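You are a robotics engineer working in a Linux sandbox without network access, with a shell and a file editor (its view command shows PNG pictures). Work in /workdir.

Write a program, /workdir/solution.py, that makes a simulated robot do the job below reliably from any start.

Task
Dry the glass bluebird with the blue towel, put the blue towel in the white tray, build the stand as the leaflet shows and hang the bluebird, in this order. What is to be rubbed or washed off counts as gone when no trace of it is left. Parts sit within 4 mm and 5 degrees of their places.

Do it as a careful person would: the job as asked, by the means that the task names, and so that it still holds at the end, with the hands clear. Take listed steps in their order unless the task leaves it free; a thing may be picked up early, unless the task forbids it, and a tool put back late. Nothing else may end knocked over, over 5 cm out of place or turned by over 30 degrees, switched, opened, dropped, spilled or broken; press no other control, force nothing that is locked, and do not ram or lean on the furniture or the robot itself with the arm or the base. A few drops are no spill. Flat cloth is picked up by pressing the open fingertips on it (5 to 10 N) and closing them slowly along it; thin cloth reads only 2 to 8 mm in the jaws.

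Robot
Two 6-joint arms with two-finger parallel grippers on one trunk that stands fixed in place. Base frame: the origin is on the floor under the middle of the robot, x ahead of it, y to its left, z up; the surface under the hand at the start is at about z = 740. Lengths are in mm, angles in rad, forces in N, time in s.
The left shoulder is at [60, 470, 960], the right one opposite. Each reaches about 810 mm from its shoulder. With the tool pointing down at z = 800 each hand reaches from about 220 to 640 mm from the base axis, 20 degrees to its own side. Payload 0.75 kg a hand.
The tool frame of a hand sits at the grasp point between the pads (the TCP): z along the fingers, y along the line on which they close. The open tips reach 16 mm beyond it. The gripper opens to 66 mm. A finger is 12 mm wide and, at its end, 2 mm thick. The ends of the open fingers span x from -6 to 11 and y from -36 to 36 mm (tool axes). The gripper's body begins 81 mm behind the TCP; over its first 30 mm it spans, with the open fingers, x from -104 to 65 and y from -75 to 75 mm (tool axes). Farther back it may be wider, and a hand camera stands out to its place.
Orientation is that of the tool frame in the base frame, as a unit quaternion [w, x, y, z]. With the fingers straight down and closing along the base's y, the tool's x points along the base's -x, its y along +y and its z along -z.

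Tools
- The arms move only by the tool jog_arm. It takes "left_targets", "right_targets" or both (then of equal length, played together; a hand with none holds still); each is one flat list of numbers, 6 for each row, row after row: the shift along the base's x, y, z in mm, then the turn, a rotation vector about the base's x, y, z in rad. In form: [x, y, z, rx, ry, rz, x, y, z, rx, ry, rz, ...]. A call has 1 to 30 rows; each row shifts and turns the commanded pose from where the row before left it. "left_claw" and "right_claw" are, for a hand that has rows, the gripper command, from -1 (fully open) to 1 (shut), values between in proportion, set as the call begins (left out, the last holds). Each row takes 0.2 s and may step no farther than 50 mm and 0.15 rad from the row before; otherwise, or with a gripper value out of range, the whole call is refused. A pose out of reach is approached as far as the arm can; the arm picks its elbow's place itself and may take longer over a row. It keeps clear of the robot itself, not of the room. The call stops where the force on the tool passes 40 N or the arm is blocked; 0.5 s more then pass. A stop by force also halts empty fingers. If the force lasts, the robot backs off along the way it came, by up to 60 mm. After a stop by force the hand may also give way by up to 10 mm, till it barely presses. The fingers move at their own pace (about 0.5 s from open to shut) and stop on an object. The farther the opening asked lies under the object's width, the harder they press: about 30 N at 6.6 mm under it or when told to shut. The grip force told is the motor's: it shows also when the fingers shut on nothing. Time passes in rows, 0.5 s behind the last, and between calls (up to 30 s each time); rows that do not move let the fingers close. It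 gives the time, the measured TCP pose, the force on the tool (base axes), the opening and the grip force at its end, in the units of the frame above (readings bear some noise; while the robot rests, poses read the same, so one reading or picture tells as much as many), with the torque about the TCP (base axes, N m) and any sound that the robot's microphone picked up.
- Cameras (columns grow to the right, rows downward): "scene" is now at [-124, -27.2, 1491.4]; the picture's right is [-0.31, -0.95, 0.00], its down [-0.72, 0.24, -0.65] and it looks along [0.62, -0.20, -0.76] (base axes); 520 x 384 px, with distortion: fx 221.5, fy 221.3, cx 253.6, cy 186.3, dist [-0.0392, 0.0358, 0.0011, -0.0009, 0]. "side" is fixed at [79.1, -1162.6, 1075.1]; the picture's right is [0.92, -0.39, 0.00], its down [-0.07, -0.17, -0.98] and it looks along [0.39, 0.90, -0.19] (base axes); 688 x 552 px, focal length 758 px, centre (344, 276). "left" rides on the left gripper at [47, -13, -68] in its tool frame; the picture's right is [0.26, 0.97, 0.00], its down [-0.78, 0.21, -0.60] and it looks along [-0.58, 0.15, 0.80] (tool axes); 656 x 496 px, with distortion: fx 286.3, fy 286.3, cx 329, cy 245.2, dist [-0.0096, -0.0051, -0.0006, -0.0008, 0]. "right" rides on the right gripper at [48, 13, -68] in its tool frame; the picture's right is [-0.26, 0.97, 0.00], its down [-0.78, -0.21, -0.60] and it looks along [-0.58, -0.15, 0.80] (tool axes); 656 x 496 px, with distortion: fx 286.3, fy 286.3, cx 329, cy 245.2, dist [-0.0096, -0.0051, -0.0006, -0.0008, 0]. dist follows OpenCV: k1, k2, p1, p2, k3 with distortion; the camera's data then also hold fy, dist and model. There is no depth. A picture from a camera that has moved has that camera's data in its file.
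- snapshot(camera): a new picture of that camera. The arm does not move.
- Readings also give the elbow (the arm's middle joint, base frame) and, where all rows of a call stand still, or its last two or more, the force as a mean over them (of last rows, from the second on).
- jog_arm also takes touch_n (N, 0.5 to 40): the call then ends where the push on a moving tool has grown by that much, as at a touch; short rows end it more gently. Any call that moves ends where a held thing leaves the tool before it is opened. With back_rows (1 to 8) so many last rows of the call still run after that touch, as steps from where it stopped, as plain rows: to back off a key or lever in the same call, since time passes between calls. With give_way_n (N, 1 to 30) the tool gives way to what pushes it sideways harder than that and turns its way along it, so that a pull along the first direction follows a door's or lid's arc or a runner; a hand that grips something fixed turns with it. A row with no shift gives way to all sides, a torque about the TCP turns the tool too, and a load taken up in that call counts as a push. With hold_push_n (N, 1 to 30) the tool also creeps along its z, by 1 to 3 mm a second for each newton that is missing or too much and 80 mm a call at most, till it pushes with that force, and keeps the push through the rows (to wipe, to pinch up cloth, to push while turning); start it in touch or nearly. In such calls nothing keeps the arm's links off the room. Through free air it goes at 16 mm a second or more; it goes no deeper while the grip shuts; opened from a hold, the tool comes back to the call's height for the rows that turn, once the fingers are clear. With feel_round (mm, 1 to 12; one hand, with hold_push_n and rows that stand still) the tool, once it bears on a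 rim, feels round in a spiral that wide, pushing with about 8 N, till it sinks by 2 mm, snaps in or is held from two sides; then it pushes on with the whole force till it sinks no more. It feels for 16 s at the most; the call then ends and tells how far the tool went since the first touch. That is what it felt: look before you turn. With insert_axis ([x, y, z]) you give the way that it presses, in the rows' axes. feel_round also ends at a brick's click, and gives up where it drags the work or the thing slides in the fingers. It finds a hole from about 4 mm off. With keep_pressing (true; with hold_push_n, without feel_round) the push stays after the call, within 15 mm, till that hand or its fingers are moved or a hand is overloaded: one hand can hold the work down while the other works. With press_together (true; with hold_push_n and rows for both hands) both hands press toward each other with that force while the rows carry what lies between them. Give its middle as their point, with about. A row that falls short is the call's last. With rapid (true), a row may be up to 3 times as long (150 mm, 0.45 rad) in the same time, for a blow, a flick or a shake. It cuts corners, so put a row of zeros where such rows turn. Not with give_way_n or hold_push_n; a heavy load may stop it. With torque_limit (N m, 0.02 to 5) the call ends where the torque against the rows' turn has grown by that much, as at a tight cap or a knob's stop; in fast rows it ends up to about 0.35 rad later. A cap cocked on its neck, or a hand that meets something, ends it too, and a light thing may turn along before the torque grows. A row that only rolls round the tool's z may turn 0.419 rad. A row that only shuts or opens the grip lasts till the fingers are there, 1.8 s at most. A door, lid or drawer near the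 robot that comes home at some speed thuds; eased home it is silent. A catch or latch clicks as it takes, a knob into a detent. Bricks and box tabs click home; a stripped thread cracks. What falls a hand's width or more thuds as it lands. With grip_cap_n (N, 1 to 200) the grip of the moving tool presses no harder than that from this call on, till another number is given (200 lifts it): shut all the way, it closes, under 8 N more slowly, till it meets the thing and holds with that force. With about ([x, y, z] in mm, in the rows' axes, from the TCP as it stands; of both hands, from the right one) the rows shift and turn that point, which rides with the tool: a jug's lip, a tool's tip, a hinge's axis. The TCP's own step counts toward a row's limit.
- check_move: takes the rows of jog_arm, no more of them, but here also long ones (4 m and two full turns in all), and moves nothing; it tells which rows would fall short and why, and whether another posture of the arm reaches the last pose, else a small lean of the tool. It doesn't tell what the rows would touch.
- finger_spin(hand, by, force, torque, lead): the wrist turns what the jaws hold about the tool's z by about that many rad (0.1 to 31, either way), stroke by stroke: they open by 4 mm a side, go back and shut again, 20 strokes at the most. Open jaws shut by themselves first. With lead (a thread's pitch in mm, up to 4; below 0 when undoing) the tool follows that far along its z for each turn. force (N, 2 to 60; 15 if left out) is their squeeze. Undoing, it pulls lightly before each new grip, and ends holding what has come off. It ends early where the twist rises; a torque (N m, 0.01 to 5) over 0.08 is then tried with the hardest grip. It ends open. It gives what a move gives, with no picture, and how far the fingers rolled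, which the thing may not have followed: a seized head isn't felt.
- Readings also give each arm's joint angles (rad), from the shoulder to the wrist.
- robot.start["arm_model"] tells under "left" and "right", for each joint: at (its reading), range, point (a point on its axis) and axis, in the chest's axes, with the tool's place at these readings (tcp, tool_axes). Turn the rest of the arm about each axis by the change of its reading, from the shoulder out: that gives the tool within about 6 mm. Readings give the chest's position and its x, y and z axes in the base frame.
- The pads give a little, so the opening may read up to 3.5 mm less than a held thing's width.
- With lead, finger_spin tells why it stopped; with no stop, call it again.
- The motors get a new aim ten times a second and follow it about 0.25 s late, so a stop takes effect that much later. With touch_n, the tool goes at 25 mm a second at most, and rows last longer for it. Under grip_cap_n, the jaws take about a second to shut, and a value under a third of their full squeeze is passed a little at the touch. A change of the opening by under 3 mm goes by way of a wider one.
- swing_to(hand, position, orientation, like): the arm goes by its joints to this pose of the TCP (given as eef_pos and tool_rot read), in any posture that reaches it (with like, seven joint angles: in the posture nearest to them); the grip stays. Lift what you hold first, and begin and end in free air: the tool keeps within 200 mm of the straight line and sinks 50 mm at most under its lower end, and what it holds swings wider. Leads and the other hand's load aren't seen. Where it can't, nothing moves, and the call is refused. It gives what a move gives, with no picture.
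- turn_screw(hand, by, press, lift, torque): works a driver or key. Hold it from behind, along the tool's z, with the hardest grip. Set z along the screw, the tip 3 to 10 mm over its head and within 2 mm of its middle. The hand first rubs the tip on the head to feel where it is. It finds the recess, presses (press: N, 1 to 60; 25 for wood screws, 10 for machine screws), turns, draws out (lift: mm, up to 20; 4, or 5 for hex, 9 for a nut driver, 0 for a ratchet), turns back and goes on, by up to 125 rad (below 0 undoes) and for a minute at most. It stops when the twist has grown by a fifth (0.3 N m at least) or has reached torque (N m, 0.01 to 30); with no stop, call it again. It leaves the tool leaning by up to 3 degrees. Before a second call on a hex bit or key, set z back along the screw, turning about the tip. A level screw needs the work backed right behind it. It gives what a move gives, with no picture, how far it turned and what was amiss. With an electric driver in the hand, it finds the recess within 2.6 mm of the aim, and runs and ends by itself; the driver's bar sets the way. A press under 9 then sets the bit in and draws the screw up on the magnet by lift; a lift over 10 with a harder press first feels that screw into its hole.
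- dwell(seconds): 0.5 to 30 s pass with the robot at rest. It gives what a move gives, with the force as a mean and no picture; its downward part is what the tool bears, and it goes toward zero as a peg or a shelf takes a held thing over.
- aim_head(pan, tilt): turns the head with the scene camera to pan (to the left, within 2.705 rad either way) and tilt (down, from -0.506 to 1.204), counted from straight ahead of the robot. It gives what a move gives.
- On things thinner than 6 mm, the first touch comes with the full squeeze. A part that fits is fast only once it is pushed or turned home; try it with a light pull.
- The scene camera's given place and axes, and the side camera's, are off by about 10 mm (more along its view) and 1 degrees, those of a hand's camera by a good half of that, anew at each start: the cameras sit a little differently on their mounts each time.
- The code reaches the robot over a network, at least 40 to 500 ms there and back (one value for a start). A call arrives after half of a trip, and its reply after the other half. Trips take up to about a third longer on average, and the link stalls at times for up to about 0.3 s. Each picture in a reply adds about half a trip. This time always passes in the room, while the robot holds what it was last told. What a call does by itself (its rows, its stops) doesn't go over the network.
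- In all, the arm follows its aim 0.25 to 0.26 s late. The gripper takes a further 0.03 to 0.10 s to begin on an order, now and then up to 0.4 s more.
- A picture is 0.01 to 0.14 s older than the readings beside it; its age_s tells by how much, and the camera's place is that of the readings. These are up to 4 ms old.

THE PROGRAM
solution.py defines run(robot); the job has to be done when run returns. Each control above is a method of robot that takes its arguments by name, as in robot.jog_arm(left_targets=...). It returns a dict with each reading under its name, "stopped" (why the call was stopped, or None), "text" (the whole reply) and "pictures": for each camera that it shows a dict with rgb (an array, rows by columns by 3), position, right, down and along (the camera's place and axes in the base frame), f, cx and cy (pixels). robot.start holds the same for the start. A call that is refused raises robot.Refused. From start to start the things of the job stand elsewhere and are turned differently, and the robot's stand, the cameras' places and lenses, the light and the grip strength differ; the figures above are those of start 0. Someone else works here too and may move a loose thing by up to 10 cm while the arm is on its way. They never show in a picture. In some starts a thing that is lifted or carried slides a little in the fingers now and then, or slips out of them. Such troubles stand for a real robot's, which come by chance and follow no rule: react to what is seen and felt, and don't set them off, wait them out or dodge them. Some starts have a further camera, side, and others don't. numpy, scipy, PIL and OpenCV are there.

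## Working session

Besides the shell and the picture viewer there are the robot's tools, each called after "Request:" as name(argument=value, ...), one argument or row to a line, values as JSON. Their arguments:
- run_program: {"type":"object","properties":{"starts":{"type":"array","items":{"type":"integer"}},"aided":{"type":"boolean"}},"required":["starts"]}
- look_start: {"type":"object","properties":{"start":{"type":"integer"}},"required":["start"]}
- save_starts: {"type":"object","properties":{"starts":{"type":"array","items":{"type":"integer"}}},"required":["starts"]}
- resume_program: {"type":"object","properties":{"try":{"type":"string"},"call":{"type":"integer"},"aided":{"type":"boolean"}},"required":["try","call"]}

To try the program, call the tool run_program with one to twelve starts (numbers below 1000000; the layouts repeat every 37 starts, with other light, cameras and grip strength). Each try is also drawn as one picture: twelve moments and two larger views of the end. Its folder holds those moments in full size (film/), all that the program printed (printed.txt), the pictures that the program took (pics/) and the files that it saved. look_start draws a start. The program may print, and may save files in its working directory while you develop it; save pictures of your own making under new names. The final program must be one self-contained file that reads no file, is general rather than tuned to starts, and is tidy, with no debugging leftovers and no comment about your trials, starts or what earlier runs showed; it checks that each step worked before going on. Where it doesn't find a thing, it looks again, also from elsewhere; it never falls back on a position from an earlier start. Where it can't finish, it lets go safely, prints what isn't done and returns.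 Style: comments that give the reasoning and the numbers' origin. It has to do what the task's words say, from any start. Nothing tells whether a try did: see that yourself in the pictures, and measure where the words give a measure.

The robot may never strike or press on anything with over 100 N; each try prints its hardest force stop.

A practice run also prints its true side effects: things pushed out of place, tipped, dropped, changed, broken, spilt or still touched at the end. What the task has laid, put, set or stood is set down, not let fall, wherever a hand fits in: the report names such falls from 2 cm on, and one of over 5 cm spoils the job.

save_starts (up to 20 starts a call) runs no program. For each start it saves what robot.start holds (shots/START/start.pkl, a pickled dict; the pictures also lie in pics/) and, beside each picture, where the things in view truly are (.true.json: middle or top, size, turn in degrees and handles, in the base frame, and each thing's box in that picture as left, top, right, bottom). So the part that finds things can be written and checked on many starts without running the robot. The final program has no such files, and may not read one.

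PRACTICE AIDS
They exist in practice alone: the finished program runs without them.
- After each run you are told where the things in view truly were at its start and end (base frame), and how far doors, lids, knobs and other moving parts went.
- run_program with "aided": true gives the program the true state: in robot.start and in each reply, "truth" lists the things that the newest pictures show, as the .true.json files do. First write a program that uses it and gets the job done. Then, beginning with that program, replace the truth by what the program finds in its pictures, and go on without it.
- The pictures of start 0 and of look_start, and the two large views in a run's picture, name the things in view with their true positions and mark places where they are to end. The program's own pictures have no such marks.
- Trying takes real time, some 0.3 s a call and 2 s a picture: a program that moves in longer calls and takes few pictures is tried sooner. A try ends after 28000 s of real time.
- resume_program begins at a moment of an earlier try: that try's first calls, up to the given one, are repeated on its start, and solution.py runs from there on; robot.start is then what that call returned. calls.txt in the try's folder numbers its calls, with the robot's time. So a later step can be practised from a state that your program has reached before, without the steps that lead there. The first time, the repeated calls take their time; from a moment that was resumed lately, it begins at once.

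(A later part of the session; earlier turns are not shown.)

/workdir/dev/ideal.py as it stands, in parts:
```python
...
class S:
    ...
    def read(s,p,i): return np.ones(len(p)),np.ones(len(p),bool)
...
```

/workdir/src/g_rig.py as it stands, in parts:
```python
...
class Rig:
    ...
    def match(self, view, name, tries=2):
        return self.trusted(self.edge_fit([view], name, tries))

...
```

```bash
cd /workdir && cat src/d_things_search.py src/d_models.py
```

```text
# ----------------------------------------------------------------------------------------------
# Searching pictures for a thing, with no guess of where it is
# ----------------------------------------------------------------------------------------------
def on_table(p):
    """The part of the table that the arms can work on."""
    return (p[..., 0] > 190) & (p[..., 0] < 900) & (p[..., 1] > -850) & (p[..., 1] < 560)


def climb(poses, score, steps, rng, keep=60):
    """Random hill climbing from the best of the poses; steps gives each round's spread."""
    values = score(poses)
    for spread in steps:
        best = np.argsort(-values)[:keep]
        poses, values, keep = poses[best], values[best], max(8, int(0.8 * keep))
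        d = rng.normal(size=(600 // len(best), len(best), 6)) * spread
        tried = pose(poses[:, :3, 3] + d[..., :3], about(2, d[..., 5]) @ about(1, d[..., 4]) @ about(0, d[..., 3]) @ poses[:, :3, :3])
        tried = np.concatenate([poses[None], tried])
        values = score(tried.reshape(-1, 4, 4)).reshape(len(tried), -1)
        poses, values = tried[values.argmax(0), np.arange(len(best))], values.max(0)
    return poses[values.argmax()], float(values.max())


class Sight:
    """A view together with the depth at which known things and the other arm cover it."""

    def __init__(self, view, boxes):
        self.view, self.eye = view, view.camera[:3, 3]
        rays = view.ray(np.mgrid[1.5:view.width:4, 1.5:view.height:4].T)
        depth = np.min([np.full(rays.shape[:2], 1e4)] + [box.entry(self.eye, rays, 3.0) for box in boxes], 0)
        for *centre, radius in view.arms:
            along = rays @ (centre - self.eye)
            depth[(along > 0) & (norm(centre - self.eye) ** 2 - along ** 2 < radius ** 2)] = 0
        self.depth = np.where(view.hidden, 0, cv2.resize(depth, (view.width, view.height), interpolation=cv2.INTER_NEAREST))
        self.depth[[0, -1]] = self.depth[:, [0, -1]] = 0

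    def read(self, points, image, behind=20.0):
        """The image at the points, and whether these are in sight. What is known hides a point
        unless it lies more than behind past it, for there the colour is that thing's own."""
        u, v = np.moveaxis(np.clip(self.view.pixel(points) + 0.5, 0, (self.view.width - 1, self.view.height - 1)).astype(int), -1, 0)
        return image[v, u], self.depth[v, u] > np.linalg.norm(points - self.eye, axis=-1) + behind

    def trust(self, points):
        """Flat and far views mislead: things overlap in them, and an error of the camera weighs more."""
        line = self.eye - points
        far = np.linalg.norm(line, axis=-1)
        return ramp(line[..., 2] / far, 0.25, 0.7) * ramp(far, 900, 350)

    def off_brass(self):
        """How many pixels each pixel lies outside (below 0: inside) the brass, glints filled in."""
        brass = ndimage.binary_fill_holes(cv2.GaussianBlur(self.view.colours["brass"], (0, 0), 0.7) > 0.42)
        return np.where(brass, 0.5 - ndimage.distance_transform_edt(brass), ndimage.distance_transform_edt(~brass) - 0.5)

    def hook_misfit(self, cube, rng):
        """A function of hook poses: by how many mm, on average, the hook sticks out of the brass
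        and the brass about the cube out of the hook."""
        scale = (cube - self.eye) @ self.view.camera[:3, 2] / self.view.focal[0]
        pixels = np.argwhere((self.off_brass < 0) & (self.depth > norm(cube - self.eye) + 30))[:, ::-1]
        pixels = pixels[np.linalg.norm(pixels - self.view.pixel(cube), axis=1) * scale < 55]
        pixels = rng.permutation(pixels)[:70].astype(np.float32)

        def misfit(poses):
            centres = at(poses, HOOK_BALLS[:, :3])
            off, seen = self.read(centres, self.off_brass, 0)
            out = np.where(seen, np.clip(off * scale + 0.8 * HOOK_BALLS[:, 3], 0, 8), 1.5).mean(1)
            if not len(pixels):
                return out + 8
            apart = np.linalg.norm(self.view.pixel(centres).astype(np.float32)[:, None] - pixels[:, None], axis=-1)
            return out + np.clip((apart * scale - HOOK_BALLS[:, 3]).min(-1), 0, 6).mean(1)
        return misfit


def colour_at(sights, colour, points, trusts, unseen=0.45):
    """How far the points show a colour class, as a mean over the views that see them."""
    total, weight = 0.03 * unseen, 0.03
    for sight, trust in zip(sights, trusts):
        values, seen = sight.read(points, sight.view.colours[colour.split()[-1]])
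        total, weight = total + trust * seen * (1 - values if colour.startswith("not") else values), weight + trust * seen
    return total / weight


def likeness(sights, looks, poses):
    """From 0 to 1; a geometric mean, so that each group of points must agree."""
    trusts = [sight.trust(at(poses, looks[0][1].mean(0)[None]) * (1, 1, 0) + TABLE * EZ) for sight in sights]
    return np.exp(np.mean([np.log(0.03 + colour_at(sights, colour, at(poses, points), trusts).mean(-1)) for colour, points in looks], 0)) - 0.03


def search(sights, looks, rests, rng, allowed=on_table):
    """The likeliest pose and its likeness. Each guess puts a point of the first group on a pixel
    of its colour."""
    (colour, points), guesses = looks[0], []
    for sight in sights:
        pixels, n = np.argwhere((sight.view.colours[colour] > 0.5) & (sight.depth > 0))[:, ::-1], 1000 + 4000 // len(sights)
        spots = sight.view.on_level(pixels, TABLE + at(rests[0], points)[:, 2].mean())
        # Far pixels cover more of the table, so they are drawn more often.
        chance = sight.trust(spots) * allowed(spots) * sight.read(spots, sight.depth, 0)[1] * ((spots - sight.eye) ** 2).sum(1)
        if chance.any():
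            guess = pose(R=about(2, rng.uniform(-np.pi, np.pi, n))) @ rests[rng.integers(len(rests), size=n)]
            offsets = at(guess, points)[np.arange(n), rng.integers(len(points), size=n)]
            spots = sight.view.on_level(rng.choice(pixels, n, p=chance / chance.sum()), TABLE + offsets[:, 2:])
            guesses.append(shifted(guess, spots - offsets))
    if not guesses:
        return None, 0.0
    size = np.linalg.norm(points - points.mean(0), axis=1).max() + 40
    middle = pose(np.vstack([p for _, p in looks]).mean(0))       # turn about the middle
    best, value = climb(np.vstack(guesses) @ middle, lambda T: likeness(sights, looks, T @ inv(middle)) * allowed(T[:, :3, 3]),
                        [s * size / 120 * vec(1, 1, 0, 0, 0, 1.3 / size) for s in (14, 12, 10, 8, 6, 5, 4, 3, 2, 1.5)], rng)
    return best @ inv(middle), value


def find_cube(sights, rng, allowed):
    """The middle of the hook's cube, which may lie on the table or lean on something, and its likeness."""
    T, value = search(sights, LOOKS["cube"], pose(np.outer((15, 7, 11, 19, 23, 28, 34), EZ)), rng, allowed)
    return (None if T is None else T[:3, 3]), value


# About the middle of its cube.
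HOOK_MIDDLE = pose((0, 0, CUBE / 2))
HOOK_BALLS = np.vstack([[(0, 0, CUBE / 2, 7)], [(x, y, CUBE / 2 + z, 3.5) for x in (-3.6, 3.6) for y in (-3.6, 3.6) for z in (-4, 4)],
                        balls_along((0, 0, -3), (0, 0, -16.5), 3.0), *[balls_along(a, b, 1.2, 4.5)[1:] for a, b in zip(WIRE, WIRE[1:])]])
HOOK_BALLS[:, 2] -= CUBE / 2


def find_hook(sights, cube, rng):
    """The pose in which the hook best explains the brass in close views, and its misfit. It may
    lie, stand or lean in any way, so all turns are tried."""
    misfits = [sight.hook_misfit(cube, rng) for sight in sights]

    def score(poses):
        sunk = np.clip(TABLE - 1.5 - (at(poses, HOOK_BALLS[:, :3])[..., 2] - HOOK_BALLS[:, 3]).min(1), 0, None)
        return -sum(misfit(poses) for misfit in misfits) / len(misfits) - 0.1 * sunk

    best, value = climb(pose(cube + 1.5 * rng.normal(size=(3000, 3)), Rotation.random(3000, rng).as_matrix()), score,
                        [s * vec(1, 1, 1, 0.08, 0.08, 0.08) for s in (3, 2.5, 2.5, 2, 2, 1.5, 1.5, 1, 1, 0.7, 0.7, 0.5, 0.4, 0.3)], rng)
    return best @ inv(HOOK_MIDDLE), -value


def find_towel(sights, step=4):
    """Points all over the largest light blue patch. One that runs out of sight has no known middle
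    and does not count."""
    cells = np.mgrid[190:900:step, -700:560:step, TABLE + 10:TABLE + 11].T[0]
    trusts = [sight.trust(cells) for sight in sights]
    blue, open_ = (colour_at(sights, "blue", cells, trusts, unseen) for unseen in (0, 1))
    labels, count = ndimage.label(ndimage.binary_opening(ndimage.binary_closing(blue > 0.4, iterations=2), iterations=2))
    if not count:
        return None
    cloth = labels == 1 + np.argmax(np.bincount(labels.ravel())[1:])
    rim = ndimage.binary_dilation(cloth, iterations=3) & ~cloth
    if cloth.sum() * step ** 2 < 60 * 80 or np.mean((open_ - blue)[rim] > 0.5) > 0.3:
        return None
    return cells[cloth]


def bare_up_to(sights, x, y, step=5):
    """The y down to which the table is seen to be bare, from x outward and from y to the right."""
    cells = np.mgrid[x:680:step, y:y - 300:-step, TABLE:TABLE + 1].T[0]
    covered = colour_at(sights, "bare", cells, [sight.trust(cells) for sight in sights], 0) < 0.4
    return y - step * np.sum(np.cumsum(covered.sum(1) * step > 15) == 0)


def glints(view, T, step=0.4):
    """For each pane of the bird at T its brightest small spot, in units of the table's brightness;
    NaN where the pane is out of sight. Dry glass is even, while each bead of water glints."""
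    plane = np.mgrid[-60:55:step, -90:75:step, BIRD_FACE:BIRD_FACE + 1].T[0]
    pixels = view.pixel(at(T, plane))
    face = cv2.GaussianBlur(view.sample(pixels), (0, 0), 0.3 / step)
    spots = cv2.morphologyEx(face, cv2.MORPH_TOPHAT, cv2.getStructuringElement(cv2.MORPH_ELLIPSE, (9, 9))).mean(-1)
    peaks, seen, out = spots == ndimage.maximum_filter(spots, 5), view.sees(pixels, 8), []
    for _, corners in PANES:
        pane = cv2.fillPoly(np.zeros(spots.shape, np.uint8), [np.round((corners[:, :2] - plane[0, 0, :2]) / step).astype(np.int32)], 1)
        inner = cv2.distanceTransform(pane, cv2.DIST_L2, 5) * step > 2.0        # clear of the bright lead
        out.append((spots * peaks)[inner & seen].max() if seen[inner].mean() > 0.8 else np.nan)
    return np.array(out)

# ----------------------------------------------------------------------------------------------
# The things, measured in close pictures from the hands
# ----------------------------------------------------------------------------------------------
def finger_model(s):
    def across(a, b):
        return sorted((s * a, s * b))
    return [Prism((-13.8, 16.0, *across(3.5, 17.4), -20), (-1.15, 8.75, *across(0, 1.8), 16), DARK, 1.5, [(2, 0)])]


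FINGERS = {s: finger_model(s) for s in (-1, 1)}
# The hump at a finger's root, as corners of its hull; it only serves to mask the picture.
FINGER_HUMP = np.array([(x, y, z) for x in (-18.5, 20.5) for y, z in ((4, -26), (19, -26), (29, -36), (33, -46), (28, -62), (4, -62))], float)


def finger_mask(view, mount, opening):
    mask = np.zeros((view.height, view.width), np.uint8)
    for s in (-1, 1):
        for corners in (FINGERS[s][0].corners, FINGER_HUMP * (1, s, 1)):
            hull = cv2.convexHull(view.pixel(corners + (0, s * opening / 2, 0), mount).astype(np.float32))
            cv2.fillConvexPoly(mask, np.round(hull).astype(np.int32), 1)
    return cv2.dilate(mask, np.ones((7, 7), np.uint8)) > 0


# The base: origin under its middle, x along it, the name plate toward -y.
SLAB_TOP, SOCKET_TOP, SOCKET_X, SOCKET_RADIUS = 20.5, 34.0, 75.5, 9.7
BASE = [cuboid((-100, -45, 0), (100, 45, SLAB_TOP), DARK, 5.0, [(2, 0)]), rectangle((0, -31, SLAB_TOP + 0.3), 35.4, 9.25, GLOW, 3.0)]
for _x in (-SOCKET_X, SOCKET_X):
    BASE += [Cylinder((_x, 0, SLAB_TOP), (_x, 0, SOCKET_TOP), SOCKET_RADIUS, None),
             circle((_x, 0, SOCKET_TOP), SOCKET_RADIUS, GLOW), circle((_x, 0, SOCKET_TOP), 4.86, HOLE, n=12)]


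# An upright: origin in its foot, z along it. Soft edges make brass look 0.3 mm thinner than it is.
ROD_LENGTH, ROD_SHOULDER = 206.0, 186.5
ROD = [Cylinder((0, 0, 30), (0, 0, 0), 4.4, YELLOW, 2.0, rim=True),
       Cylinder((0, 0, 30), (0, 0, ROD_SHOULDER), 4.4, YELLOW, 5.0, rim=True),
       Cylinder((0, 0, ROD_SHOULDER), (0, 0, 203.5), 2.55, YELLOW, 2.0),
       Cylinder((0, 0, 203.5), (0, 0, ROD_LENGTH), 2.55, YELLOW, 1.0, tip=1.2, rim=True)]

# Their holder: origin under the first hole, x along it. The third hole is empty.
HOLDER_TOP, HOLDER_FLOOR, HOLDER_HOLES = 36.5, 4.0, (0.0, 50.0)
HOLDER = [cuboid((-18.5, -15.7, 0), (125.5, 15.7, HOLDER_TOP), WARM, 5.0, [(2, 0)]), circle((106, 0, HOLDER_TOP), 3.7, HOLE, n=10)]

# The bar: origin in its middle, x along it, the holes along z. It is the same either way up.
BAR_HALF = 8.0
BAR = [cuboid((-90.2, -7.7, -7.7), (90.2, 7.7, 7.7), WARM)]
for _up in (-1, 1):
    BAR += [circle((x, 0, _up * BAR_HALF), 3.3, HOLE, _up, 10) for x in (-SOCKET_X, SOCKET_X)]
    BAR += [rectangle((0, 0, _up * BAR_HALF), 3.3, 3.3, HOLE, 2.0, _up)]

# The hook: origin under the middle of its cube, the peg toward -z, the wire toward -y.
CUBE, PEG = 14.5, 19.3
WIRE = np.array([(0, -6.7, 6.2), (0, -20, 6.2), (0, -30.3, 1.4), (0, -42, 6.6)])
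HOOK = [cuboid((-6.7, -6.7, 0), (6.7, 6.7, CUBE), YELLOW, 2.0, rounding=1.5),
        cuboid((-2.8, -2.8, 2.8 - PEG), (2.8, 2.8, 0), YELLOW, 2.0, [(2, 0), (2, 1)]),
        Prism((-1.6, 1.6, -1.6, 1.6, -PEG), (-2.8, 2.8, -2.8, 2.8, 2.8 - PEG), YELLOW, 1.5, [(2, 1)])]
HOOK += [Cylinder(a, b, 1.1, YELLOW, 2.0) for a, b in zip(WIRE, WIRE[1:])]

# The bird: origin under its middle as it lies, the ring toward +y, the beak toward +x. The panes
# were traced on a picture rectified to its face, each counter-clockwise.
BIRD_FACE, RING = 3.5, vec(-0.5, 75.0, 2.5)
PANES = [(BLUE, (-1.4, 65.2, -4.4, 57, -4.6, 43.7, -2.8, 37.9, 4, 27.2, 13.6, 23.4, 23.2, 14.7, 22, 22.8, 12.4, 38.6, 3.7, 48.8)),
         (BLUE, (-52.7, 33.3, -51.5, 23.9, -44.4, 16.6, -28.2, 13.6, -15, 15.2, -17.4, 22.4, -29.9, 23.5, -41.2, 26.6)),
         (BLUE, (-44.2, 12.5, -42.3, 6.5, -35.6, 0.9, -24.3, -1.1, -2, 3, -13, 11.5, -25.7, 10.3)),
         (BLUE, (-14.2, 22.9, -7.9, 11.1, 0.7, 5.5, 7.3, 11.2, 19.4, 12.5, 11.7, 21.2, -1.2, 24.1)),
         (BLUE, (22.6, 8.8, 10.6, 9.1, 3.8, 3.8, 4.9, -3, 10.6, -10.2, 17.7, -3.5)),
         (BLUE, (-21.9, -5.1, -18, -9.3, -10.5, -11.6, 0.4, -6, 0.9, 0.9)),
         (BLUE, (-11.9, -14.9, -6, -18.8, 1.6, -16, 8.2, -11.5, 3.1, -7.9)),
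         (BLUE, (-2.6, -31.4, -10, -41, -18.9, -57.9, -23.5, -71.7, -22.2, -80.3, -12.8, -74.8, -11.7, -55.8, -7.9, -48, -1.2, -41.8)),
         (BLUE, (-1.4, -44.9, -6, -50.7, -9.2, -59.5, -9.1, -74.4, -2.8, -74.4, 0.7, -70, -1, -62.7)),
         (BLUE, (33.9, 14.5, 38.7, 4.6, 46.2, 2.6, 44.9, 8, 39.8, 14)),
         (WARM, (30.9, 12.7, 25.6, 8.4, 23.4, -1.1, 16.5, -9.2, 25.2, -9, 32.4, -12.9, 35.7, -7.3, 41.4, -1.3, 36.2, 3)),
         (WARM, (2, -45.1, 2.6, -60.5, 8.3, -63.3, 16.3, -63.6, 24.2, -60.1, 30.3, -56.1, 16.4, -45.8)),
         (TEAL, (31.4, -25.2, 12.4, -38.4, 31.7, -52.9, 33.2, -44.3, 33.7, -29.8)),
         (BRIGHT, (-0.3, -27.6, 1.9, -36.4, 10.1, -35.2, 20.6, -29.7, 29.2, -21.2, 30.9, -15.1, 19, -11.5, 11.3, -13.1, 2.5, -20.1))]
PANES = [(contrast, np.c_[np.reshape(xy, (-1, 2)), np.full(len(xy) // 2, BIRD_FACE)]) for contrast, xy in PANES]
BIRD = [Mark(corners, EZ, contrast, 4.0) for contrast, corners in PANES]
BIRD += [Mark(corners[::-1] - 2 * EZ, -EZ, contrast, 4.0) for contrast, corners in PANES]      # the same from behind

# The padded block that the bird lies on, in the bird's own axes.
BLOCK_TOP = 45.0
BLOCK = [cuboid((-39, -70, 0), (39, 56, BLOCK_TOP), None)]

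# The tray: the outside of its rim, with corners of 15 mm radius.
TRAY_HALF, TRAY_TOP = vec(95.6, 83.0), 22.0
TRAY = [Mark([(*(np.sign(heading(a + np.pi / 4)[:2]) * (TRAY_HALF - 15) + 15 * heading(a + b)[:2]), TRAY_TOP)
              for a in np.arange(4) * np.pi / 2 for b in np.linspace(0, np.pi / 2, 4)], EZ, BRIGHT, 8.0)]

# The leaflet: a sheet of 420 x 300 mm that leans back; origin under its front edge, x along that.
LEAFLET_HALF, LEAFLET_TOP = 210.5, vec(0, 148, 267)
LEAFLET_SHEET = np.array([vec(-LEAFLET_HALF, 0, 4), vec(LEAFLET_HALF, 0, 4), LEAFLET_TOP + LEAFLET_HALF * EX, LEAFLET_TOP - LEAFLET_HALF * EX])
LEAFLET = [Mark(LEAFLET_SHEET, unit(np.cross(EX, LEAFLET_TOP)), BRIGHT, 14.0)]
```

```bash
cd /workdir && cat src/f_arm.py src/e_belief.py
```

```text
# ----------------------------------------------------------------------------------------------
# The arms. All poses given to an Arm are true ones; it turns them into commands.
# ----------------------------------------------------------------------------------------------
# A joint stays put until its command leads by the edge of a friction band: LAG_WIDTH to either
# side of a middle that gravity shifts by LAG_SAG for each 300 mm of the joint's lever. Both were
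# measured in slow steps to and fro; they differ by a third from one start to another.
LAG_WIDTH = vec(0.002, 0.011, 0.006, 0.002, 0.003, 0.002)
LAG_SAG = vec(0, 0.011, 0.005, 0.012, 0.004, 0)
LAG_LOCAL = vec(0.0015, 0.004, 0.003, 0.003, 0.003, 0.002)      # what that leaves open at one posture
SEEN_STEP = vec(0.0011, 0.0011, 0.0013, 0.003, 0.002, 0.004)    # a smaller change is lost in the encoders' steps


def arm_jacobian(side, q):
    T = forward(side, q + 1e-4 * np.vstack([np.zeros(6), np.eye(6)]))[0]
    return np.c_[T[1:, :3, 3] - T[0, :3, 3], turn_of(T[1:, :3, :3] @ T[0, :3, :3].T)].T / 1e-4


class Lag:
    """A Kalman filter on how far the commands lead the joints. Its state: the error of the tracked
    command (the robot never tells it), then for each joint the sag, the width and both edges' rest."""

    def __init__(self, side):
        self.side = side
        self.x = np.r_[np.zeros(6), LAG_SAG, LAG_WIDTH, np.zeros(12)]
        self.P = np.diag(np.r_[np.zeros(6), 0.3 * LAG_SAG, 0.3 * LAG_WIDTH, LAG_LOCAL, LAG_LOCAL] ** 2)

    def lose_command(self):
        self.P[:6], self.P[:, :6] = 0, 0
        self.P[:6, :6] = np.diag(loose(6.0, 0.012) ** 2)

    def rows(self, q, push):
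        J = arm_jacobian(self.side, q)
        frame = np.eye(6)
        frame[3:, 3:] = forward(self.side, q)[0][:3, :3]
        return np.hstack([-np.linalg.solve(J, frame)] + [np.diag(d) for d in (J[2] / 300, push, (1 + push) / 2, (1 - push) / 2)])

    def lead(self, q, push):
        return self.rows(q, push) @ self.x

    def learn(self, q, push, lead, which, way):
        """Takes in the leads of the joints that slid; returns the tracked command's correction."""
        keep = np.exp(-0.02 - way / 0.4)
        self.x[18:] *= keep
        self.P[18:] *= keep
        self.P[:, 18:] *= keep
        self.P[18:, 18:] += np.diag(np.tile(LAG_LOCAL, 2) ** 2) * (1 - keep ** 2)
        H = self.rows(q, push)[which]
        noise = (0.5 * SEEN_STEP + min(way, 0.3) * 0.008)[which]        # a fast joint coasts into its band
        gain = self.P @ H.T @ np.linalg.inv(H @ self.P @ H.T + np.diag(noise ** 2))
        self.x += gain @ np.clip(lead[which] - H @ self.x, -0.04, 0.04)
        self.P -= gain @ H @ self.P
        error, self.x[:6] = self.x[:6].copy(), 0
        return error


class Arm:
    def __init__(self, rig, side):
        self.rig, self.side, self.belief = rig, side, rig.belief
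        self.held, self.least_gap, self.setbacks, self.grey = None, 0.0, 0, None
        self.way_on, self.way_back = [], []         # tool poses that it is about to pass, and that lead out of touch
        self.lens = View(rig.last["pictures"][side])
        self.told_mount = inv(self.reading()) @ self.lens.told
        self.lag = Lag(side)
        self.belief.put(side, ARM_ERROR, ARM_SPREAD)
        self.belief.put(side + " slack", np.zeros(6), SLACK_SPREAD)
        self.belief.put(side + " camera", self.told_mount, MOUNT_SPREAD, side)
        self.belief.move_arm(side, inverse(side, self.reading()))
        self.guess_command()

    def guess_command(self):
        q, self.push = self.belief.joints[self.side], np.zeros(6)
        self.command = forward(self.side, q + self.lag.lead(q, self.push))[0]
        self.lag.lose_command()

    def value(self, name):
        return self.rig.last[self.side + "_" + name]

    def reading(self):
        w, x, y, z = self.value("tool_rot")
        return pose(self.value("eef_pos"), Rotation.from_quat([x, y, z, w]).as_matrix())

    @property
    def tool(self):
        return self.belief[self.side]

    @property
    def opening(self):
        return max(float(self.value("finger_gap")), 0.0)

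    def read_joints(self, T):
        """The joint readings at which the tool truly stands at T (any array of poses)."""
        want = inverse(self.side, T)
        q = want - self.belief.value[self.side][:6]
        for _ in range(3):
            q = q + np.nan_to_num(want - inverse(self.side, self.belief.tool_at(self.side, q)))
        return q

    @property
    def other(self):
        return self.rig.right if self.side == "left" else self.rig.left

    @property
    def posture(self):
        return inverse(self.side, self.tool)

    def balls(self, q, opening=None, load=True):
        T, elbow, wrist = forward(self.side, q)
        own = [finger_balls(self.opening if opening is None else opening), palm_balls(self.side)]
        if load and self.held:
            own.append(moved_balls(self.belief.value[self.held], kind_of(self.held).balls))
        return np.concatenate([moved_balls(T, part) for part in own] + [link_balls(self.side, elbow, wrist)], -2)

    def room(self, q, ignore=(), opening=None, load=True):
        """The least gap to anything, the other arm included, for any array of true postures."""
        mine = self.balls(np.nan_to_num(q), opening, load)
        least = clearance(mine, self.rig.obstacles(ignore))
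        if "other arm" not in ignore:
            theirs = self.other.balls(inverse(self.other.side, np.array([self.other.tool, *self.other.way_on]))).reshape(-1, 4)
            theirs = theirs[np.isfinite(theirs).all(1)]
            flat_ = mine.reshape(-1, 4)
            square = (flat_[:, :3] ** 2).sum(1)[:, None] + (theirs[:, :3] ** 2).sum(1) - 2 * flat_[:, :3] @ theirs[:, :3].T
            gaps = (np.sqrt(np.maximum(square, 0)) - theirs[:, 3]).min(1) - flat_[:, 3]
            least = np.minimum(least, gaps.reshape(mine.shape[:-1]).min(-1) - 8)
        return least

    def strain(self, T, opening, ignore=(), slack=0.0):
        """A cost for each of an array of tool poses: it grows toward the joints' limits and toward
        things near the fingers or the arm, and is infinite where the empty hand cannot be."""
        q = inverse(self.side, T)
        bend, palm = joint_room(q) + 0.02 * slack, palm_balls(self.side)
        cost, ok = np.full(bend.shape, np.inf), bend > 0.03
        ok &= (T[..., 2, :3] @ palm[:, :3].T + T[..., 2, 3:] - palm[:, 3]).min(-1) > TABLE
        if ok.any():
            cases, again = np.unique(np.round(np.c_[q[ok], np.broadcast_to(opening, ok.shape)[ok]], 4), axis=0, return_inverse=True)
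            balls, n = self.balls(cases[:, :6], cases[:, 6], load=False), 2 * len(FINGER_BALLS)
            boxes = self.rig.obstacles(ignore)
            fingers, rest = (clearance(part, boxes)[again.ravel()] + slack for part in (balls[:, :n], balls[:, n:]))
            cost[ok] = np.where((fingers > 0) & (rest > 3), 0.25 / (bend[ok] + 0.1) + 1 / (np.abs(fingers) + 0.7) + 8 / (np.abs(rest) + 3), np.inf)
        return cost

    def worst_strain(self, stages, opening, ignore=(), slack=0.0):
        """The largest strain over several such arrays."""
        cost = self.strain(stages[0], opening, ignore, slack)
        for T in stages[1:]:
            ok = np.isfinite(cost)
            cost[ok] = np.maximum(cost[ok], self.strain(T[ok], np.broadcast_to(opening, ok.shape)[ok], ignore, slack))
        return cost

    def send(self, commands, **options):
        """Plays commanded poses. It is a trouble if the arm is stopped or loses what it holds."""
        for k in range(0, len(commands), 30):
            rows, before = [], self.reading()
            for T in commands[k:k + 30]:
                rows += [float(x) for x in gap_between(self.command, T)]
                self.command = T
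            try:
                reply = self.rig.call("jog_arm", **{self.side + "_targets": rows}, **options)
                stopped = reply["stopped"] or ("out of reach" if "out of reach" in reply["text"] else None)
            except self.rig.robot.Refused as refusal:
                stopped = str(refusal)
            if "hold_push_n" in options:        # the push stays, so the command has crept on with the tool
                self.command = shifted(self.command, self.reading()[:3, 3] - before[:3, 3])
                self.lag.lose_command()
            elif stopped:
                self.guess_command()
            self.rig.check_grips()
            if stopped and "feel_round" not in options:
                raise Trouble("the %s arm was stopped: %s" % (self.side, stopped))

    def follow(self, poses):
        """Moves through true poses, one to a row. Each joint's command leads by what friction will
        hold back, and a first row takes that up where a joint turns round."""
        before = self.belief.joints[self.side]
        q = np.vstack([before, self.read_joints(np.array(poses))])
        if not np.isfinite(q).all():
            raise Trouble("a pose is out of the %s arm's reach" % self.side)
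        commands, anchor, moved = [], before.copy(), np.zeros(6)
        for k in range(1, len(q)):
            ahead = q[min(k + 1, len(q) - 1)] - anchor
            moves = np.abs(ahead) > SEEN_STEP
            push = np.where(moves, np.sign(ahead), self.push if k > 1 else 0)
            anchor = np.where(moves, q[k], anchor)
            if k == 1 and np.any(push * (push - self.push)):
                commands.append(q[0] + self.lag.lead(q[0], push))
            moved = np.where(push == self.push, moved, 0) + q[k] - q[k - 1]
            self.push = push
            commands.append(q[k] + self.lag.lead(q[k], push))
        commands += commands[-1:]
        rows, last = [], self.command
        for T in forward(self.side, np.array(commands))[0]:
            d = gap_between(last, T)
            n = int(max(norm(d[:3]) / 49, norm(d[3:]) / 0.148)) + 1
            rows += [nudged(last, d * (k + 1) / n) for k in range(n)]
            last = T
        self.send(rows)
        if not self.rig.touching:
            now = self.belief.joints[self.side]
            short = (q[-1] - now) * self.push
            told = (moved * self.push - short > 0.5 * SEEN_STEP) | (short > SEEN_STEP)
            error = self.lag.learn(now, self.push, commands[-1] - now, told & (self.push != 0), norm(q[-1] - before))
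            self.command = pose(self.command[:3, 3] + error[:3], self.command[:3, :3] @ turn(error[3:]))

    def line(self, *poses, speed=40.0):
        """In straight lines through the poses, at about that many mm a second."""
        rows = []
        for start, end in zip((self.tool, *poses), poses):
            d = gap_between(start, end)
            n = int(max(norm(d[:3]), 150 * norm(d[3:])) / (0.2 * speed)) + 1
            rows += [nudged(start, d * (k + 1) / n) for k in range(n)]
        self.follow(rows)

    def miss(self, T, point=(0, 0, 0)):
        """How far a point of the tool frame is from where it would be at T."""
        return norm(at(self.tool, point) - at(T, point))

    def settle(self, T, tolerance=0.8, point=(0, 0, 0)):
        for _ in range(3):
            self.line(T, speed=25)
            if self.miss(T, point) < tolerance:
                break

    def travel(self, T, margin=20.0, speed=180.0):
        """To T through free air; tells whether there was a way."""
        start, goal = self.posture, inverse(self.side, T)
        if joint_room(goal) < -0.05:
            return False
        ends = np.array([start, goal])
        tight, places = self.room(ends) - 1.5, forward(self.side, ends)[0][:, :3, 3]
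        if tight[1] < -1.5:
            return False

        def free(q):        # the margin may be less near an end that has less room itself
            far = np.linalg.norm(forward(self.side, q)[0][:, None, :3, 3] - places, axis=-1)
            return self.room(q) > np.minimum(margin, (tight + 0.15 * far).min(1))

        path = find_path(start, goal, free, self.rig.rng)
        if path is None:
            return False
        dense = forward(self.side, np.vstack([np.linspace(a, b, int(norm(b - a) / 0.01) + 2)[1:] for a, b in zip(path, path[1:])]))[0]
        steps = np.maximum(np.linalg.norm(np.diff(dense[:, :3, 3], axis=0), axis=1),
                           300 * np.linalg.norm(np.diff(dense[:, :3, :3], axis=0), axis=(1, 2)) / np.sqrt(2))
        way = np.r_[0, np.cumsum(steps)]
        n = int(way[-1] / (0.2 * speed)) + 3
        share = np.arange(1, n + 1) / n
        share -= np.sin(2 * np.pi * share) / (2 * np.pi) * min(1.0, 3.0 / n + 0.15)    # ease in and out
        self.way_back = []
        self.follow(dense[np.minimum(np.searchsorted(way, share * way[-1] - 1e-6), len(dense) - 1)])
        return True

    def jaws(self, opening, **options):
        self.send([self.command], **{self.side + "_claw": float(np.clip(1 - opening / 33.0, -1, 1))}, **options)

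    def look(self):
        view = View(self.rig.robot.snapshot(camera=self.side)["pictures"][self.side])
        self.belief.move_arm(self.side, inverse(self.side, view.told @ inv(self.told_mount)))
        view.name, view.camera = self.side + " camera", self.belief[self.side + " camera"]
        view.hidden = finger_mask(view, self.belief.value[view.name], self.opening)
        view.arms = self.other.balls(self.other.posture, load=False)
        if self.grey is None:       # the first look is at the table, and the exposure never changes
            self.grey = view.table_colour()
        view.balance(self.grey)
        return view

# ----------------------------------------------------------------------------------------------
# What is known. One Kalman filter holds the errors of both arms and of the cameras' mounts along
# with the poses of the things, so every picture of a known thing also calibrates the arm.
# ----------------------------------------------------------------------------------------------
# An arm's error: six joint offsets, the shift (3) and lean (2) of its foot, the hand's sag and the
# shoulder's. The spreads cover the 2 to 6 degrees and few millimetres that the readings may be off.
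ARM_ERROR = vec(0, -0.004, 0, 0, 0, 0, 0, 0, -2, 0, 0, -0.005, 0)
ARM_SPREAD = vec(0.025, 0.012, 0.012, 0.05, 0.025, 0.04, 3, 3, 3, 0.006, 0.006, 0.002, 0.004)
# What that leaves unexplained at one posture; it fades as the arm moves on.
SLACK_SPREAD = vec(0.5, 0.5, 0.5, 0.003, 0.003, 0.003)
MOUNT_SPREAD = vec(6, 6, 6, 0.008, 0.008, 0.008)
# The part of one fit's error that more edge points would not average away.
FIT_FLOOR = vec(0.12, 0.12, 0.12, 0.0015, 0.0015, 0.0015)
FOUND_SPREAD = vec(3, 3, 3, 0.05, 0.05, 0.03)       # of a pose that a search gives
BLOOM = 0.35        # px by which blur may shift all edges of a thing outward or inward


def bent_arm(side, q, error):
    """The true tool pose for read joints q; q or error may be an array."""
    e = np.asarray(error, float)
    q = q + e[..., :6]
    q[..., 1] += e[..., 12] * np.sin(q[..., 1] + UPPER_KINK)
    T = forward(side, q)[0]
    lean = about(0, e[..., 9]) @ about(1, e[..., 10])
    p = (lean @ (T[..., :3, 3] - SHOULDER[side])[..., None])[..., 0] + SHOULDER[side] + e[..., 6:9]
    sag = e[..., 11:12] * np.cross(T[..., :3, 2] - 0.16 * T[..., :3, 0], -EZ)
    return pose(p, about(0, sag[..., 0]) @ about(1, sag[..., 1]) @ lean @ T[..., :3, :3])


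class Belief:
    def __init__(self):
        self.value, self.slot, self.parent, self.joints = {}, {}, {}, {}
        self.P = np.zeros((0, 0))

    def put(self, name, value, spread, parent=None):
        """Sets a vector or a pose (in the parent's frame) anew. spread may be a covariance."""
        cov = np.diag(np.square(spread)) if np.ndim(spread) == 1 else spread
        if name not in self.slot:
            self.slot[name] = slice(len(self.P), len(self.P) + len(cov))
            self.P = np.pad(self.P, (0, len(cov)))
        s = self.slot[name]
        self.P[s, :], self.P[:, s] = 0, 0
        self.P[s, s] = cov
        self.value[name], self.parent[name] = np.array(value, float), parent

    def attach(self, name, parent):
        """From now on the thing moves with parent (None: it stays put). What is known of it is kept."""
        J = self.jacobian(name) if parent is None else self.relative(name, parent)
        outer = np.eye(4) if parent is None else self[parent]
        change = np.eye(len(self.P))
        change[self.slot[name]] = np.kron(np.eye(2), outer[:3, :3].T) @ J
        self.value[name], self.parent[name], self.P = inv(outer) @ self[name], parent, change @ self.P @ change.T

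    def loosen(self, name, spread):
        s = self.slot[name]
        self.P[s, s] += np.diag(np.square(spread)) if np.ndim(spread) == 1 else spread

    def doubt(self, name):
        return np.sqrt(np.diag(self.P)[self.slot[name]])

    def move_arm(self, side, q):
        way = norm((q - self.joints.get(side, q)) * vec(1, 1, 1, 0.5, 0.5, 0.3))
        self.joints[side] = q
        if way > 1e-4:
            keep, s = np.exp(-0.05 - way / 0.4), self.slot[side + " slack"]
            self.value[side + " slack"] = keep * self.value[side + " slack"]
            self.P[s, :] *= keep
            self.P[:, s] *= keep
            self.P[s, s] += np.diag(SLACK_SPREAD ** 2) * (1 - keep ** 2)

    def tool_at(self, side, q, value=None):
        value = value or self.value
        T, slack = bent_arm(side, q, value[side]), value[side + " slack"]
        return pose(T[..., :3, 3] + slack[:3], turn(slack[3:]) @ T[..., :3, :3])

    def __getitem__(self, name):
        return self.frame(name, self.value)

    def frame(self, name, value):
        if name in SHOULDER:
            return self.tool_at(name, self.joints[name], value)
        return value[name] if self.parent[name] is None else self.frame(self.parent[name], value) @ value[name]

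    def jacobian(self, name):
        """How a frame is nudged (base axes, about its origin) by a change of the state."""
        J = np.zeros((6, len(self.P)))
        if name in SHOULDER:
            steps = np.vstack([0 * ARM_SPREAD, np.diag(0.01 * ARM_SPREAD)])
            T = bent_arm(name, self.joints[name], self.value[name] + steps)
            d = np.c_[T[1:, :3, 3] - T[0, :3, 3], turn_of(T[1:, :3, :3] @ T[0, :3, :3].T)]
            J[:, self.slot[name]] = d.T / (0.01 * ARM_SPREAD)
            J[:, self.slot[name + " slack"]] = np.eye(6)
        elif self.parent[name] is None:
            J[:, self.slot[name]] = np.eye(6)
        else:
            outer = self[self.parent[name]]
            J = carried_to(self.jacobian(self.parent[name]), self[name][:3, 3] - outer[:3, 3])
            J[:, self.slot[name]] += np.kron(np.eye(2), outer[:3, :3])
        return J

    def relative(self, name, other):
        """How name is nudged as seen from other."""
        return self.jacobian(name) - carried_to(self.jacobian(other), self[name][:3, 3] - self[other][:3, 3])

    def between(self, name, point, other):
        """The covariance (base axes) of a point of one thing as seen from another."""
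        J = carried_to(self.relative(name, other), self[name][:3, :3] @ point)[:3]
        return J @ self.P @ J.T

    def changed(self, step):
        return {name: nudged(v, step[self.slot[name]]) if v.ndim == 2 else v + step[self.slot[name]]
                for name, v in self.value.items()}

    def measure(self, H, miss, spread):
        """Takes in that H @ (change of the state) should be miss."""
        H = np.atleast_2d(H)
        gain = self.P @ H.T @ np.linalg.inv(H @ self.P @ H.T + np.diag(np.square(np.atleast_1d(spread))))
        self.value = self.changed(gain @ np.atleast_1d(miss))
        self.P -= gain @ H @ self.P
        self.P = (self.P + self.P.T) / 2

    def fit(self, views, names, blockers=(), tries=1, rng=None, found=None):
        """Fits the named things' outlines to the views, from the present guess (or from where a
        search has found the first thing) and from tries - 1 draws about it. Returns the best Fit;
        nothing changes until it is accepted."""
        pairs = [(view, k) for view in views for k in range(len(names))]
        H = np.vstack([self.relative(names[k], view.name) for view, k in pairs])
        first, P, best = np.zeros(len(self.P)), self.P, None
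        if found is not None:
            gain = P @ H[:6].T @ np.linalg.inv(H[:6] @ P @ H[:6].T + np.diag(FOUND_SPREAD ** 2))
            first, P = gain @ gap_between(self[names[0]], found), P - gain @ H[:6] @ P
        for attempt in range(tries):
            start = first
            if attempt:
                w, v = np.linalg.eigh(P)
                start = first + 1.2 * v @ (np.sqrt(np.maximum(w, 0)) * rng.normal(size=len(w)))
            fit = Fit(self, pairs, list(names) + list(blockers), H, start, H @ P @ H.T)
            if best is None or fit.score > best.score:
                best = fit
            if best.share > 0.9 and best.surprise < 12:
                break
        return best

    def state(self):
        return dict(self.value), dict(self.slot), dict(self.parent), self.P.copy()

    def restore(self, state):
        self.value, self.slot, self.parent, self.P = dict(state[0]), dict(state[1]), dict(state[2]), state[3].copy()

    def accept(self, fit):
        self.value = self.changed(fit.step)
        self.P -= fit.gain @ fit.H @ self.P
        self.P = (self.P + self.P.T) / 2


class Fit:
    """An iterated Kalman update on edge points, sought within an ever smaller reach."""

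    def __init__(self, belief, pairs, names, H, step, doubt):
        self.H, self.step, self.gain = H, step, np.zeros(H.T.shape)
        self.count = self.matched = 0
        self.share, self.surprise, self.score, self.parts = 0.0, 0.0, -1e9, {}
        PH = belief.P @ H.T
        S, size = H @ PH, len(H)
        reach = None
        while True:
            value = belief.changed(self.step)
            things = [(kind_of(n).edges, belief.frame(n, value)) for n in names]
            seen = []
            for i, (view, k) in enumerate(pairs):
                camera, T = belief.frame(view.name, value), things[k][1]
                rows = visible_outline(view, camera, things, k)
                if len(rows) > 3:
                    seen.append((slice(6 * i, 6 * i + 6), view, camera, T, rows, names[k]))
            if not seen:
                return
            if reach is None:           # begin as wide as the outline may be off
                wide = [np.sqrt(np.mean(np.sum((G @ doubt[s, s]) * G, 1))) for s, view, camera, T, rows, _ in seen
                        for G in [self.slopes(view, camera, T, rows, n) for n in np.eye(2)]]
                reach = float(np.clip(3 * max(wide), 4, 24))
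            terms = []
            for s, view, camera, T, rows, name in seen:
                edge, normal, strength = find_edges(view, camera, T, rows, reach)
                miss = ((edge - view.pixel(at(T, rows[:, :3]), camera)) * normal).sum(1)
                terms.append((s, self.slopes(view, camera, T, rows, normal), miss, np.clip(strength / 0.04 - 0.25, 0, 1), name))
            now = after = H @ self.step
            for scale in (1.0, 0.5, 0.3, 0.25):
                N, pull = np.zeros((size, size)), np.zeros(size)
                for s, G, miss, trust, _ in terms:
                    w = trust / (1 + ((miss - G @ (after - now)[s]) / (scale * reach)) ** 2) ** 2 / (0.3 + 0.25 * reach) ** 2
                    GW = (G - w @ G / (w.sum() + BLOOM ** -2)).T * w       # a bloom of the whole outline tells nothing
                    soften = np.linalg.inv(np.eye(6) + GW @ G * FIT_FLOOR ** 2)
                    N[s, s], pull[s] = soften @ GW @ G, soften @ GW @ (miss + G @ now[s])
                damp = np.linalg.inv(np.eye(size) + N @ S)
                after = S @ damp @ pull
            self.step, self.gain = PH @ damp @ pull, PH @ damp @ N
            if reach == 2:
                break
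            reach = max(2, reach * 0.72)
        self.surprise = float(after @ damp @ pull)       # chi-square of the change
        for s, G, miss, trust, name in terms:
            good = int(((trust > 0.3) & (np.abs(miss - G @ (after - now)[s]) < 1.4)).sum())
            self.parts[name] = np.add(self.parts.get(name, 0), (good, len(miss)))
        self.matched, self.count = np.sum(list(self.parts.values()), 0)
        self.share = self.matched / self.count
        self.score = self.matched - 0.5 * (self.count - self.matched) - 0.3 * self.surprise

    @staticmethod
    def slopes(view, camera, T, rows, normal):
        """Pixels along the normals for each nudge of the thing."""
        points = at(T, rows[:, :3])
        here = view.pixel(points, camera)
        g = np.stack([((view.pixel(points + 0.05 * e, camera) - here) * normal).sum(1) for e in np.eye(3)], 1) / 0.05
        return np.hstack([g, np.cross(points - T[:3, 3], g)])
```

```bash
cd /workdir && cat dev/ed.py dev/aid.py dev/mk.sh && ls runs/020_start215 && ls runs | tail -30
```

```text
def sub(p,a,b):
    s=open(p).read(); assert s.count(a)==1,(p,a,s.count(a)); open(p,'w').write(s.replace(a,b))
def between(p,a,b,new):
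    s=open(p).read(); i=s.index(a); j=s.index(b,i); open(p,'w').write(s[:i]+new+s[j:])
A='src/a_geom.py'; V='src/c_vision.py'; M='src/d_models.py'; T='src/d_things.py'; S='src/d_things_search.py'; B='src/e_belief.py'; F='src/f_arm.py'; G='src/g_rig.py'; H='src/h_hands.py'; J='src/i_job.py'
import pickle, copy, time, traceback
np.set_printoptions(precision=1,suppress=True,linewidth=170)
LOG=[]; CALLS=[]; TAG=['']; TRACE=[]; RIG=[]
def note(*a): TRACE.append('%5.0f %3d '%(RIG[0].last['clock'] if RIG else 0,len(LOG))+'  '*(len(TAG)-1)+' '.join(str(x) for x in a))
_look=Arm.look
def look(self):
    v=_look(self)
    LOG.append(dict(name=TAG[-1],side=self.side,jpg=cv2.imencode('.png',np.clip(v.rgb*110,0,255).astype(np.uint8))[1],view={k:x for k,x in v.__dict__.items() if k not in('rgb','hidden','maps')},opening=self.opening,
       value=copy.deepcopy(self.belief.value),parent=dict(self.belief.parent),joints=dict(self.belief.joints),slot=dict(self.belief.slot),P=self.belief.P.astype(np.float32),clock=self.rig.last['clock'],fits=[],
       held=[a.held for a in self.rig.arms],lost=set(self.rig.lost)))
    v.entry=LOG[-1]
    return v
Arm.look=look
_fit=Belief.fit
def fit(self,views,names,*a,**k):
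    f=_fit(self,views,names,*a,**k); val=self.changed(f.step); f.names=names; f.logs=[]
    f.moved=gap_between(self.value[names[0]],val[names[0]])
    for v in views:
        if hasattr(v,'entry') and f.count:
            f.logs.append(dict(names=list(names),share=f.share,count=f.count,surprise=f.surprise,camera=self.frame(v.name,val),poses=[self.frame(n,val) for n in names],ok=False)); v.entry['fits'].append(f.logs[-1])
    return f
Belief.fit=fit
_trusted=Rig.trusted
def trusted(self,f,*a):
    ok=_trusted(self,f,*a)
    for l in f.logs: l['ok']=ok
    if f.count: note('fit' if ok else 'NOFIT',f.names[0],'%.2f/%d/%.0f'%(f.share,f.count,f.surprise),'d%.1f/%.1f'%(norm(f.moved[:3]),57*norm(f.moved[3:])))
    return ok
Rig.trusted=trusted
_call=Rig.call
def call(self,name,**a):
    o=_call(self,name,**a)
    if not RIG: RIG.append(self)
    if o.get('stopped') or 'hear' in o['text'] or 'sound' in o['text']: note('REPLY',o['text'][:300].replace('\n',' '))
    CALLS.append(dict(name=name,tag=TAG[-1],args=a,reply={k:v for k,v in o.items() if k!='pictures'},cmd={x.side:x.command.copy() for x in self.arms},tool={x.side:x.tool for x in self.arms},look=len(LOG)))
    return o
Rig.call=call
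def show(x):
    if isinstance(x,Arm): return x.side[0].upper()
    if isinstance(x,(str,int,bool,np.integer)): return str(x)
    if isinstance(x,float): return '%.2f'%x
    if isinstance(x,np.ndarray) and x.shape==(4,4): return '(%.0f,%.0f,%.0f;%.0f)'%(*x[:3,3],np.degrees(yaw_of(x)))
    if isinstance(x,tuple) and len(x)<4: return '<'+','.join(show(y) for y in x)+'>'
    if isinstance(x,Goals): return 'G%d:%.1f'%(len(x.costs),x.costs.min(initial=99))
    return '.'
def traced(cls,name,result=False):
    f=getattr(cls,name)
    def g(self,*a,**k):
        if not result: note(name,*[show(x) for x in a])
        TAG.append(name); t0=time.time()
        try: r=f(self,*a,**k)
        except Trouble as e:
            if not hasattr(e,'noted'): note('TROUBLE',e); e.noted=1
            raise
        finally: TAG.pop()
        if result: note(name,*[show(x) for x in a],'->',show(r),'%.0fs'%(time.time()-t0))
        return r
    setattr(cls,name,g)
for n in 'survey locate spot_hook take pinch check_hold let_go set_down put_by recover wipe stow_towel place_base drag set_aside line_up insert mount withdraw'.split(): traced(Job,n)
for n in 'wet_panes plan_base best_goal relay spot_towel seated'.split(): traced(Job,n,True)
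_choose=Job.choose
def choose(self,name,*a):
    r=_choose(self,name,*a)
    if 'place_base' not in TAG[-1:] and 'plan_base' not in TAG and np.isfinite(r[0]):
        G=kind_of(name).grasps; note('choose',name,show(r),'at',G.poses[int(r[2])][:3,3],'way',G.poses[int(r[2])][:3,2],'close',G.poses[int(r[2])][:3,1],'slant %.2f'%G.slants[int(r[2])])
    return r
Job.choose=choose
_glints=glints
def glints(*a):
    g=_glints(*a); note('glints',' '.join('-' if np.isnan(x) else str(int(100*x)) for x in g)); return g
_line=Arm.line
def line(self,*p,**k):
    _line(self,*p,**k)
    if self.rig.touching or TAG[-1] in ('insert','mount'): note('line miss',gap_between(p[-1],self.tool)[:3],'F',np.round(self.value('wrist_force')),'gap',self.opening)
Arm.line=line
_run=run
def run(robot):
    try: _run(robot)
    except Exception: traceback.print_exc(); note(traceback.format_exc())
    finally:
        pickle.dump(LOG,open('log.pkl','wb')); pickle.dump(CALLS,open('calls.pkl','wb')); open('trace.txt','w').write('\n'.join(TRACE)+'\n')
        print('clock',RIG[0].last['clock'],'looks',len(LOG))
_spot_towel=Job.spot_towel
def spot_towel(self,v):
    r=_spot_towel(self,v)
    if r and 'tray' in self.belief.value: note('cloth',len(self.cloth)*16,'outside %.3f'%np.any(np.abs(at(inv(self.belief["tray"]), self.cloth)[:, :2]) > TRAY_HALF, axis=1).mean(),at(inv(self.belief['tray']),self.belief['towel'][:3,3]))
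    return r
Job.spot_towel=spot_towel
#!/bin/sh
# mk.sh -> development build with logging; mk.sh final -> the plain program
cd /workdir; if [ "$1" = final ]; then cat src/*.py > solution.py; else cat src/*.py dev/aid.py $1 > solution.py; fi; python3 -m py_compile solution.py
calls.pkl
calls.txt
film
film.png
log.pkl
pics
printed.txt
solution.py
trace.txt
018_start134
018_start43
018_start46
018_start48
018_start50
018_start52
018_start53
018_start62
018_start64
018_start73
019_start113
019_start119
019_start134
019_start43
019_start48
019_start53
019_start64
019_start73
020_start187
020_start192
020_start193
020_start195
020_start196
020_start204
020_start207
020_start213
020_start214
020_start215
020_start217
020_start220
```

```bash
cd /workdir && grep -h "cloth" runs/020_*/trace.txt | awk '{print $3,$4,$5,$6,$7,$8,$9,$10}' | grep -v "outside 1.000" ; cat > dev/shares.py <<'E'
import re,sys,glob,collections,numpy as np
d=collections.defaultdict(list)
for p in sys.argv[1:]:
  for f in sorted(glob.glob('runs/%s*/trace.txt'%p)):
    L=open(f).read().split('\n'); stack={}
    for l in L:
        m=re.match(r'\s*(\d+)\s+(\d+) ( *)(\S+) ?(.*)',l)
        if not m: continue
        depth=len(m.group(3))//2; w=m.group(4)
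        if w in('fit','NOFIT'):
            mm=re.match(r'(.*) (\d\.\d\d)/(\d+)/(-?\d+)',m.group(5))
            d[(stack.get(depth-1,'?'),mm.group(1).split()[-1])].append((float(mm.group(2)),w=='fit',f.split('/')[1]))
        else: stack[depth]=w
for k in sorted(d):
    s=np.array([x[0] for x in d[k]])
    if k[0] in('locate','take','spot_hook','check_hold'): print(k,len(s),np.percentile(s,[0,2,5,10,25,50]).round(2),[(x[0],x[2][4:]) for x in sorted(d[k])[:5]] if k[1] in('bird',) else '')
E
python3 dev/shares.py 018 020
```

```text
cloth 16160 outside 0.000 [-17.8 -3.1 4. ]
cloth 16144 outside 0.000 [-8.5 -5. 4. ]
cloth 12512 outside 0.000 [-9.5 1.4 4. ]
cloth 10208 outside 0.000 [ 1.1 -1.4 4.
cloth 11440 outside 0.000 [ 3. -20.2 4.
cloth 16384 outside 0.002 [-3.3 -8.6 4. ]
cloth 9248 outside 0.000 [13. -2. 4.] 
cloth 11680 outside 0.000 [ 1.3 -11.8 4.
cloth 9120 outside 0.000 [22.6 1.8 4. ]
cloth 14960 outside 0.000 [ 2.3 -2.3 4.
cloth 16608 outside 0.000 [5.2 4.2 4. ]
cloth 9872 outside 0.010 [ 0.5 10.9 4.
('check_hold', 'bar') 45 [0.73 0.77 0.79 0.82 0.87 0.93] 
('check_hold', 'bird') 43 [0.28 0.73 0.9  0.9  0.93 0.95] [(0.28, 'start134'), (0.81, 'start192'), (0.9, 'start50'), (0.9, 'start50'), (0.9, 'start187')]
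('check_hold', 'hook') 67 [0.42 0.57 0.71 0.8  0.91 0.96] 
('check_hold', 'upright') 97 [0.05 0.78 0.85 0.89 0.92 0.96] 
('locate', 'bar') 43 [0.12 0.61 0.84 0.93 0.99 1.  ] 
('locate', 'base') 144 [0.1  0.68 0.79 0.82 0.86 0.93] 
('locate', 'bird') 141 [0.11 0.15 0.17 0.25 0.51 0.95] [(0.11, 'start134'), (0.11, 'start134'), (0.14, 'start134'), (0.15, 'start134'), (0.17, 'start134')]
('locate', 'hook') 42 [0.   0.04 0.26 0.53 0.77 0.91] 
('locate', 'tray') 82 [0.14 0.28 0.36 0.6  1.   1.  ] 
('locate', 'upright') 2 [0.94 0.94 0.94 0.94 0.94 0.95] 
('spot_hook', 'hook') 31 [0.68 0.77 0.86 0.89 0.92 0.94] 
('take', 'bar') 109 [0.06 0.52 0.74 0.82 0.98 1.  ] 
('take', 'base') 112 [0.05 0.58 0.79 0.85 0.91 0.95] 
('take', 'bird') 76 [0.15 0.18 0.76 0.96 0.97 0.98] [(0.15, 'start192'), (0.17, 'start192'), (0.2, 'start192'), (0.36, 'start192'), (0.9, 'start192')]
('take', 'hook') 118 [0.03 0.14 0.52 0.69 0.85 0.91] 
('take', 'upright') 141 [0.58 0.78 0.92 0.93 0.96 0.98] 
```

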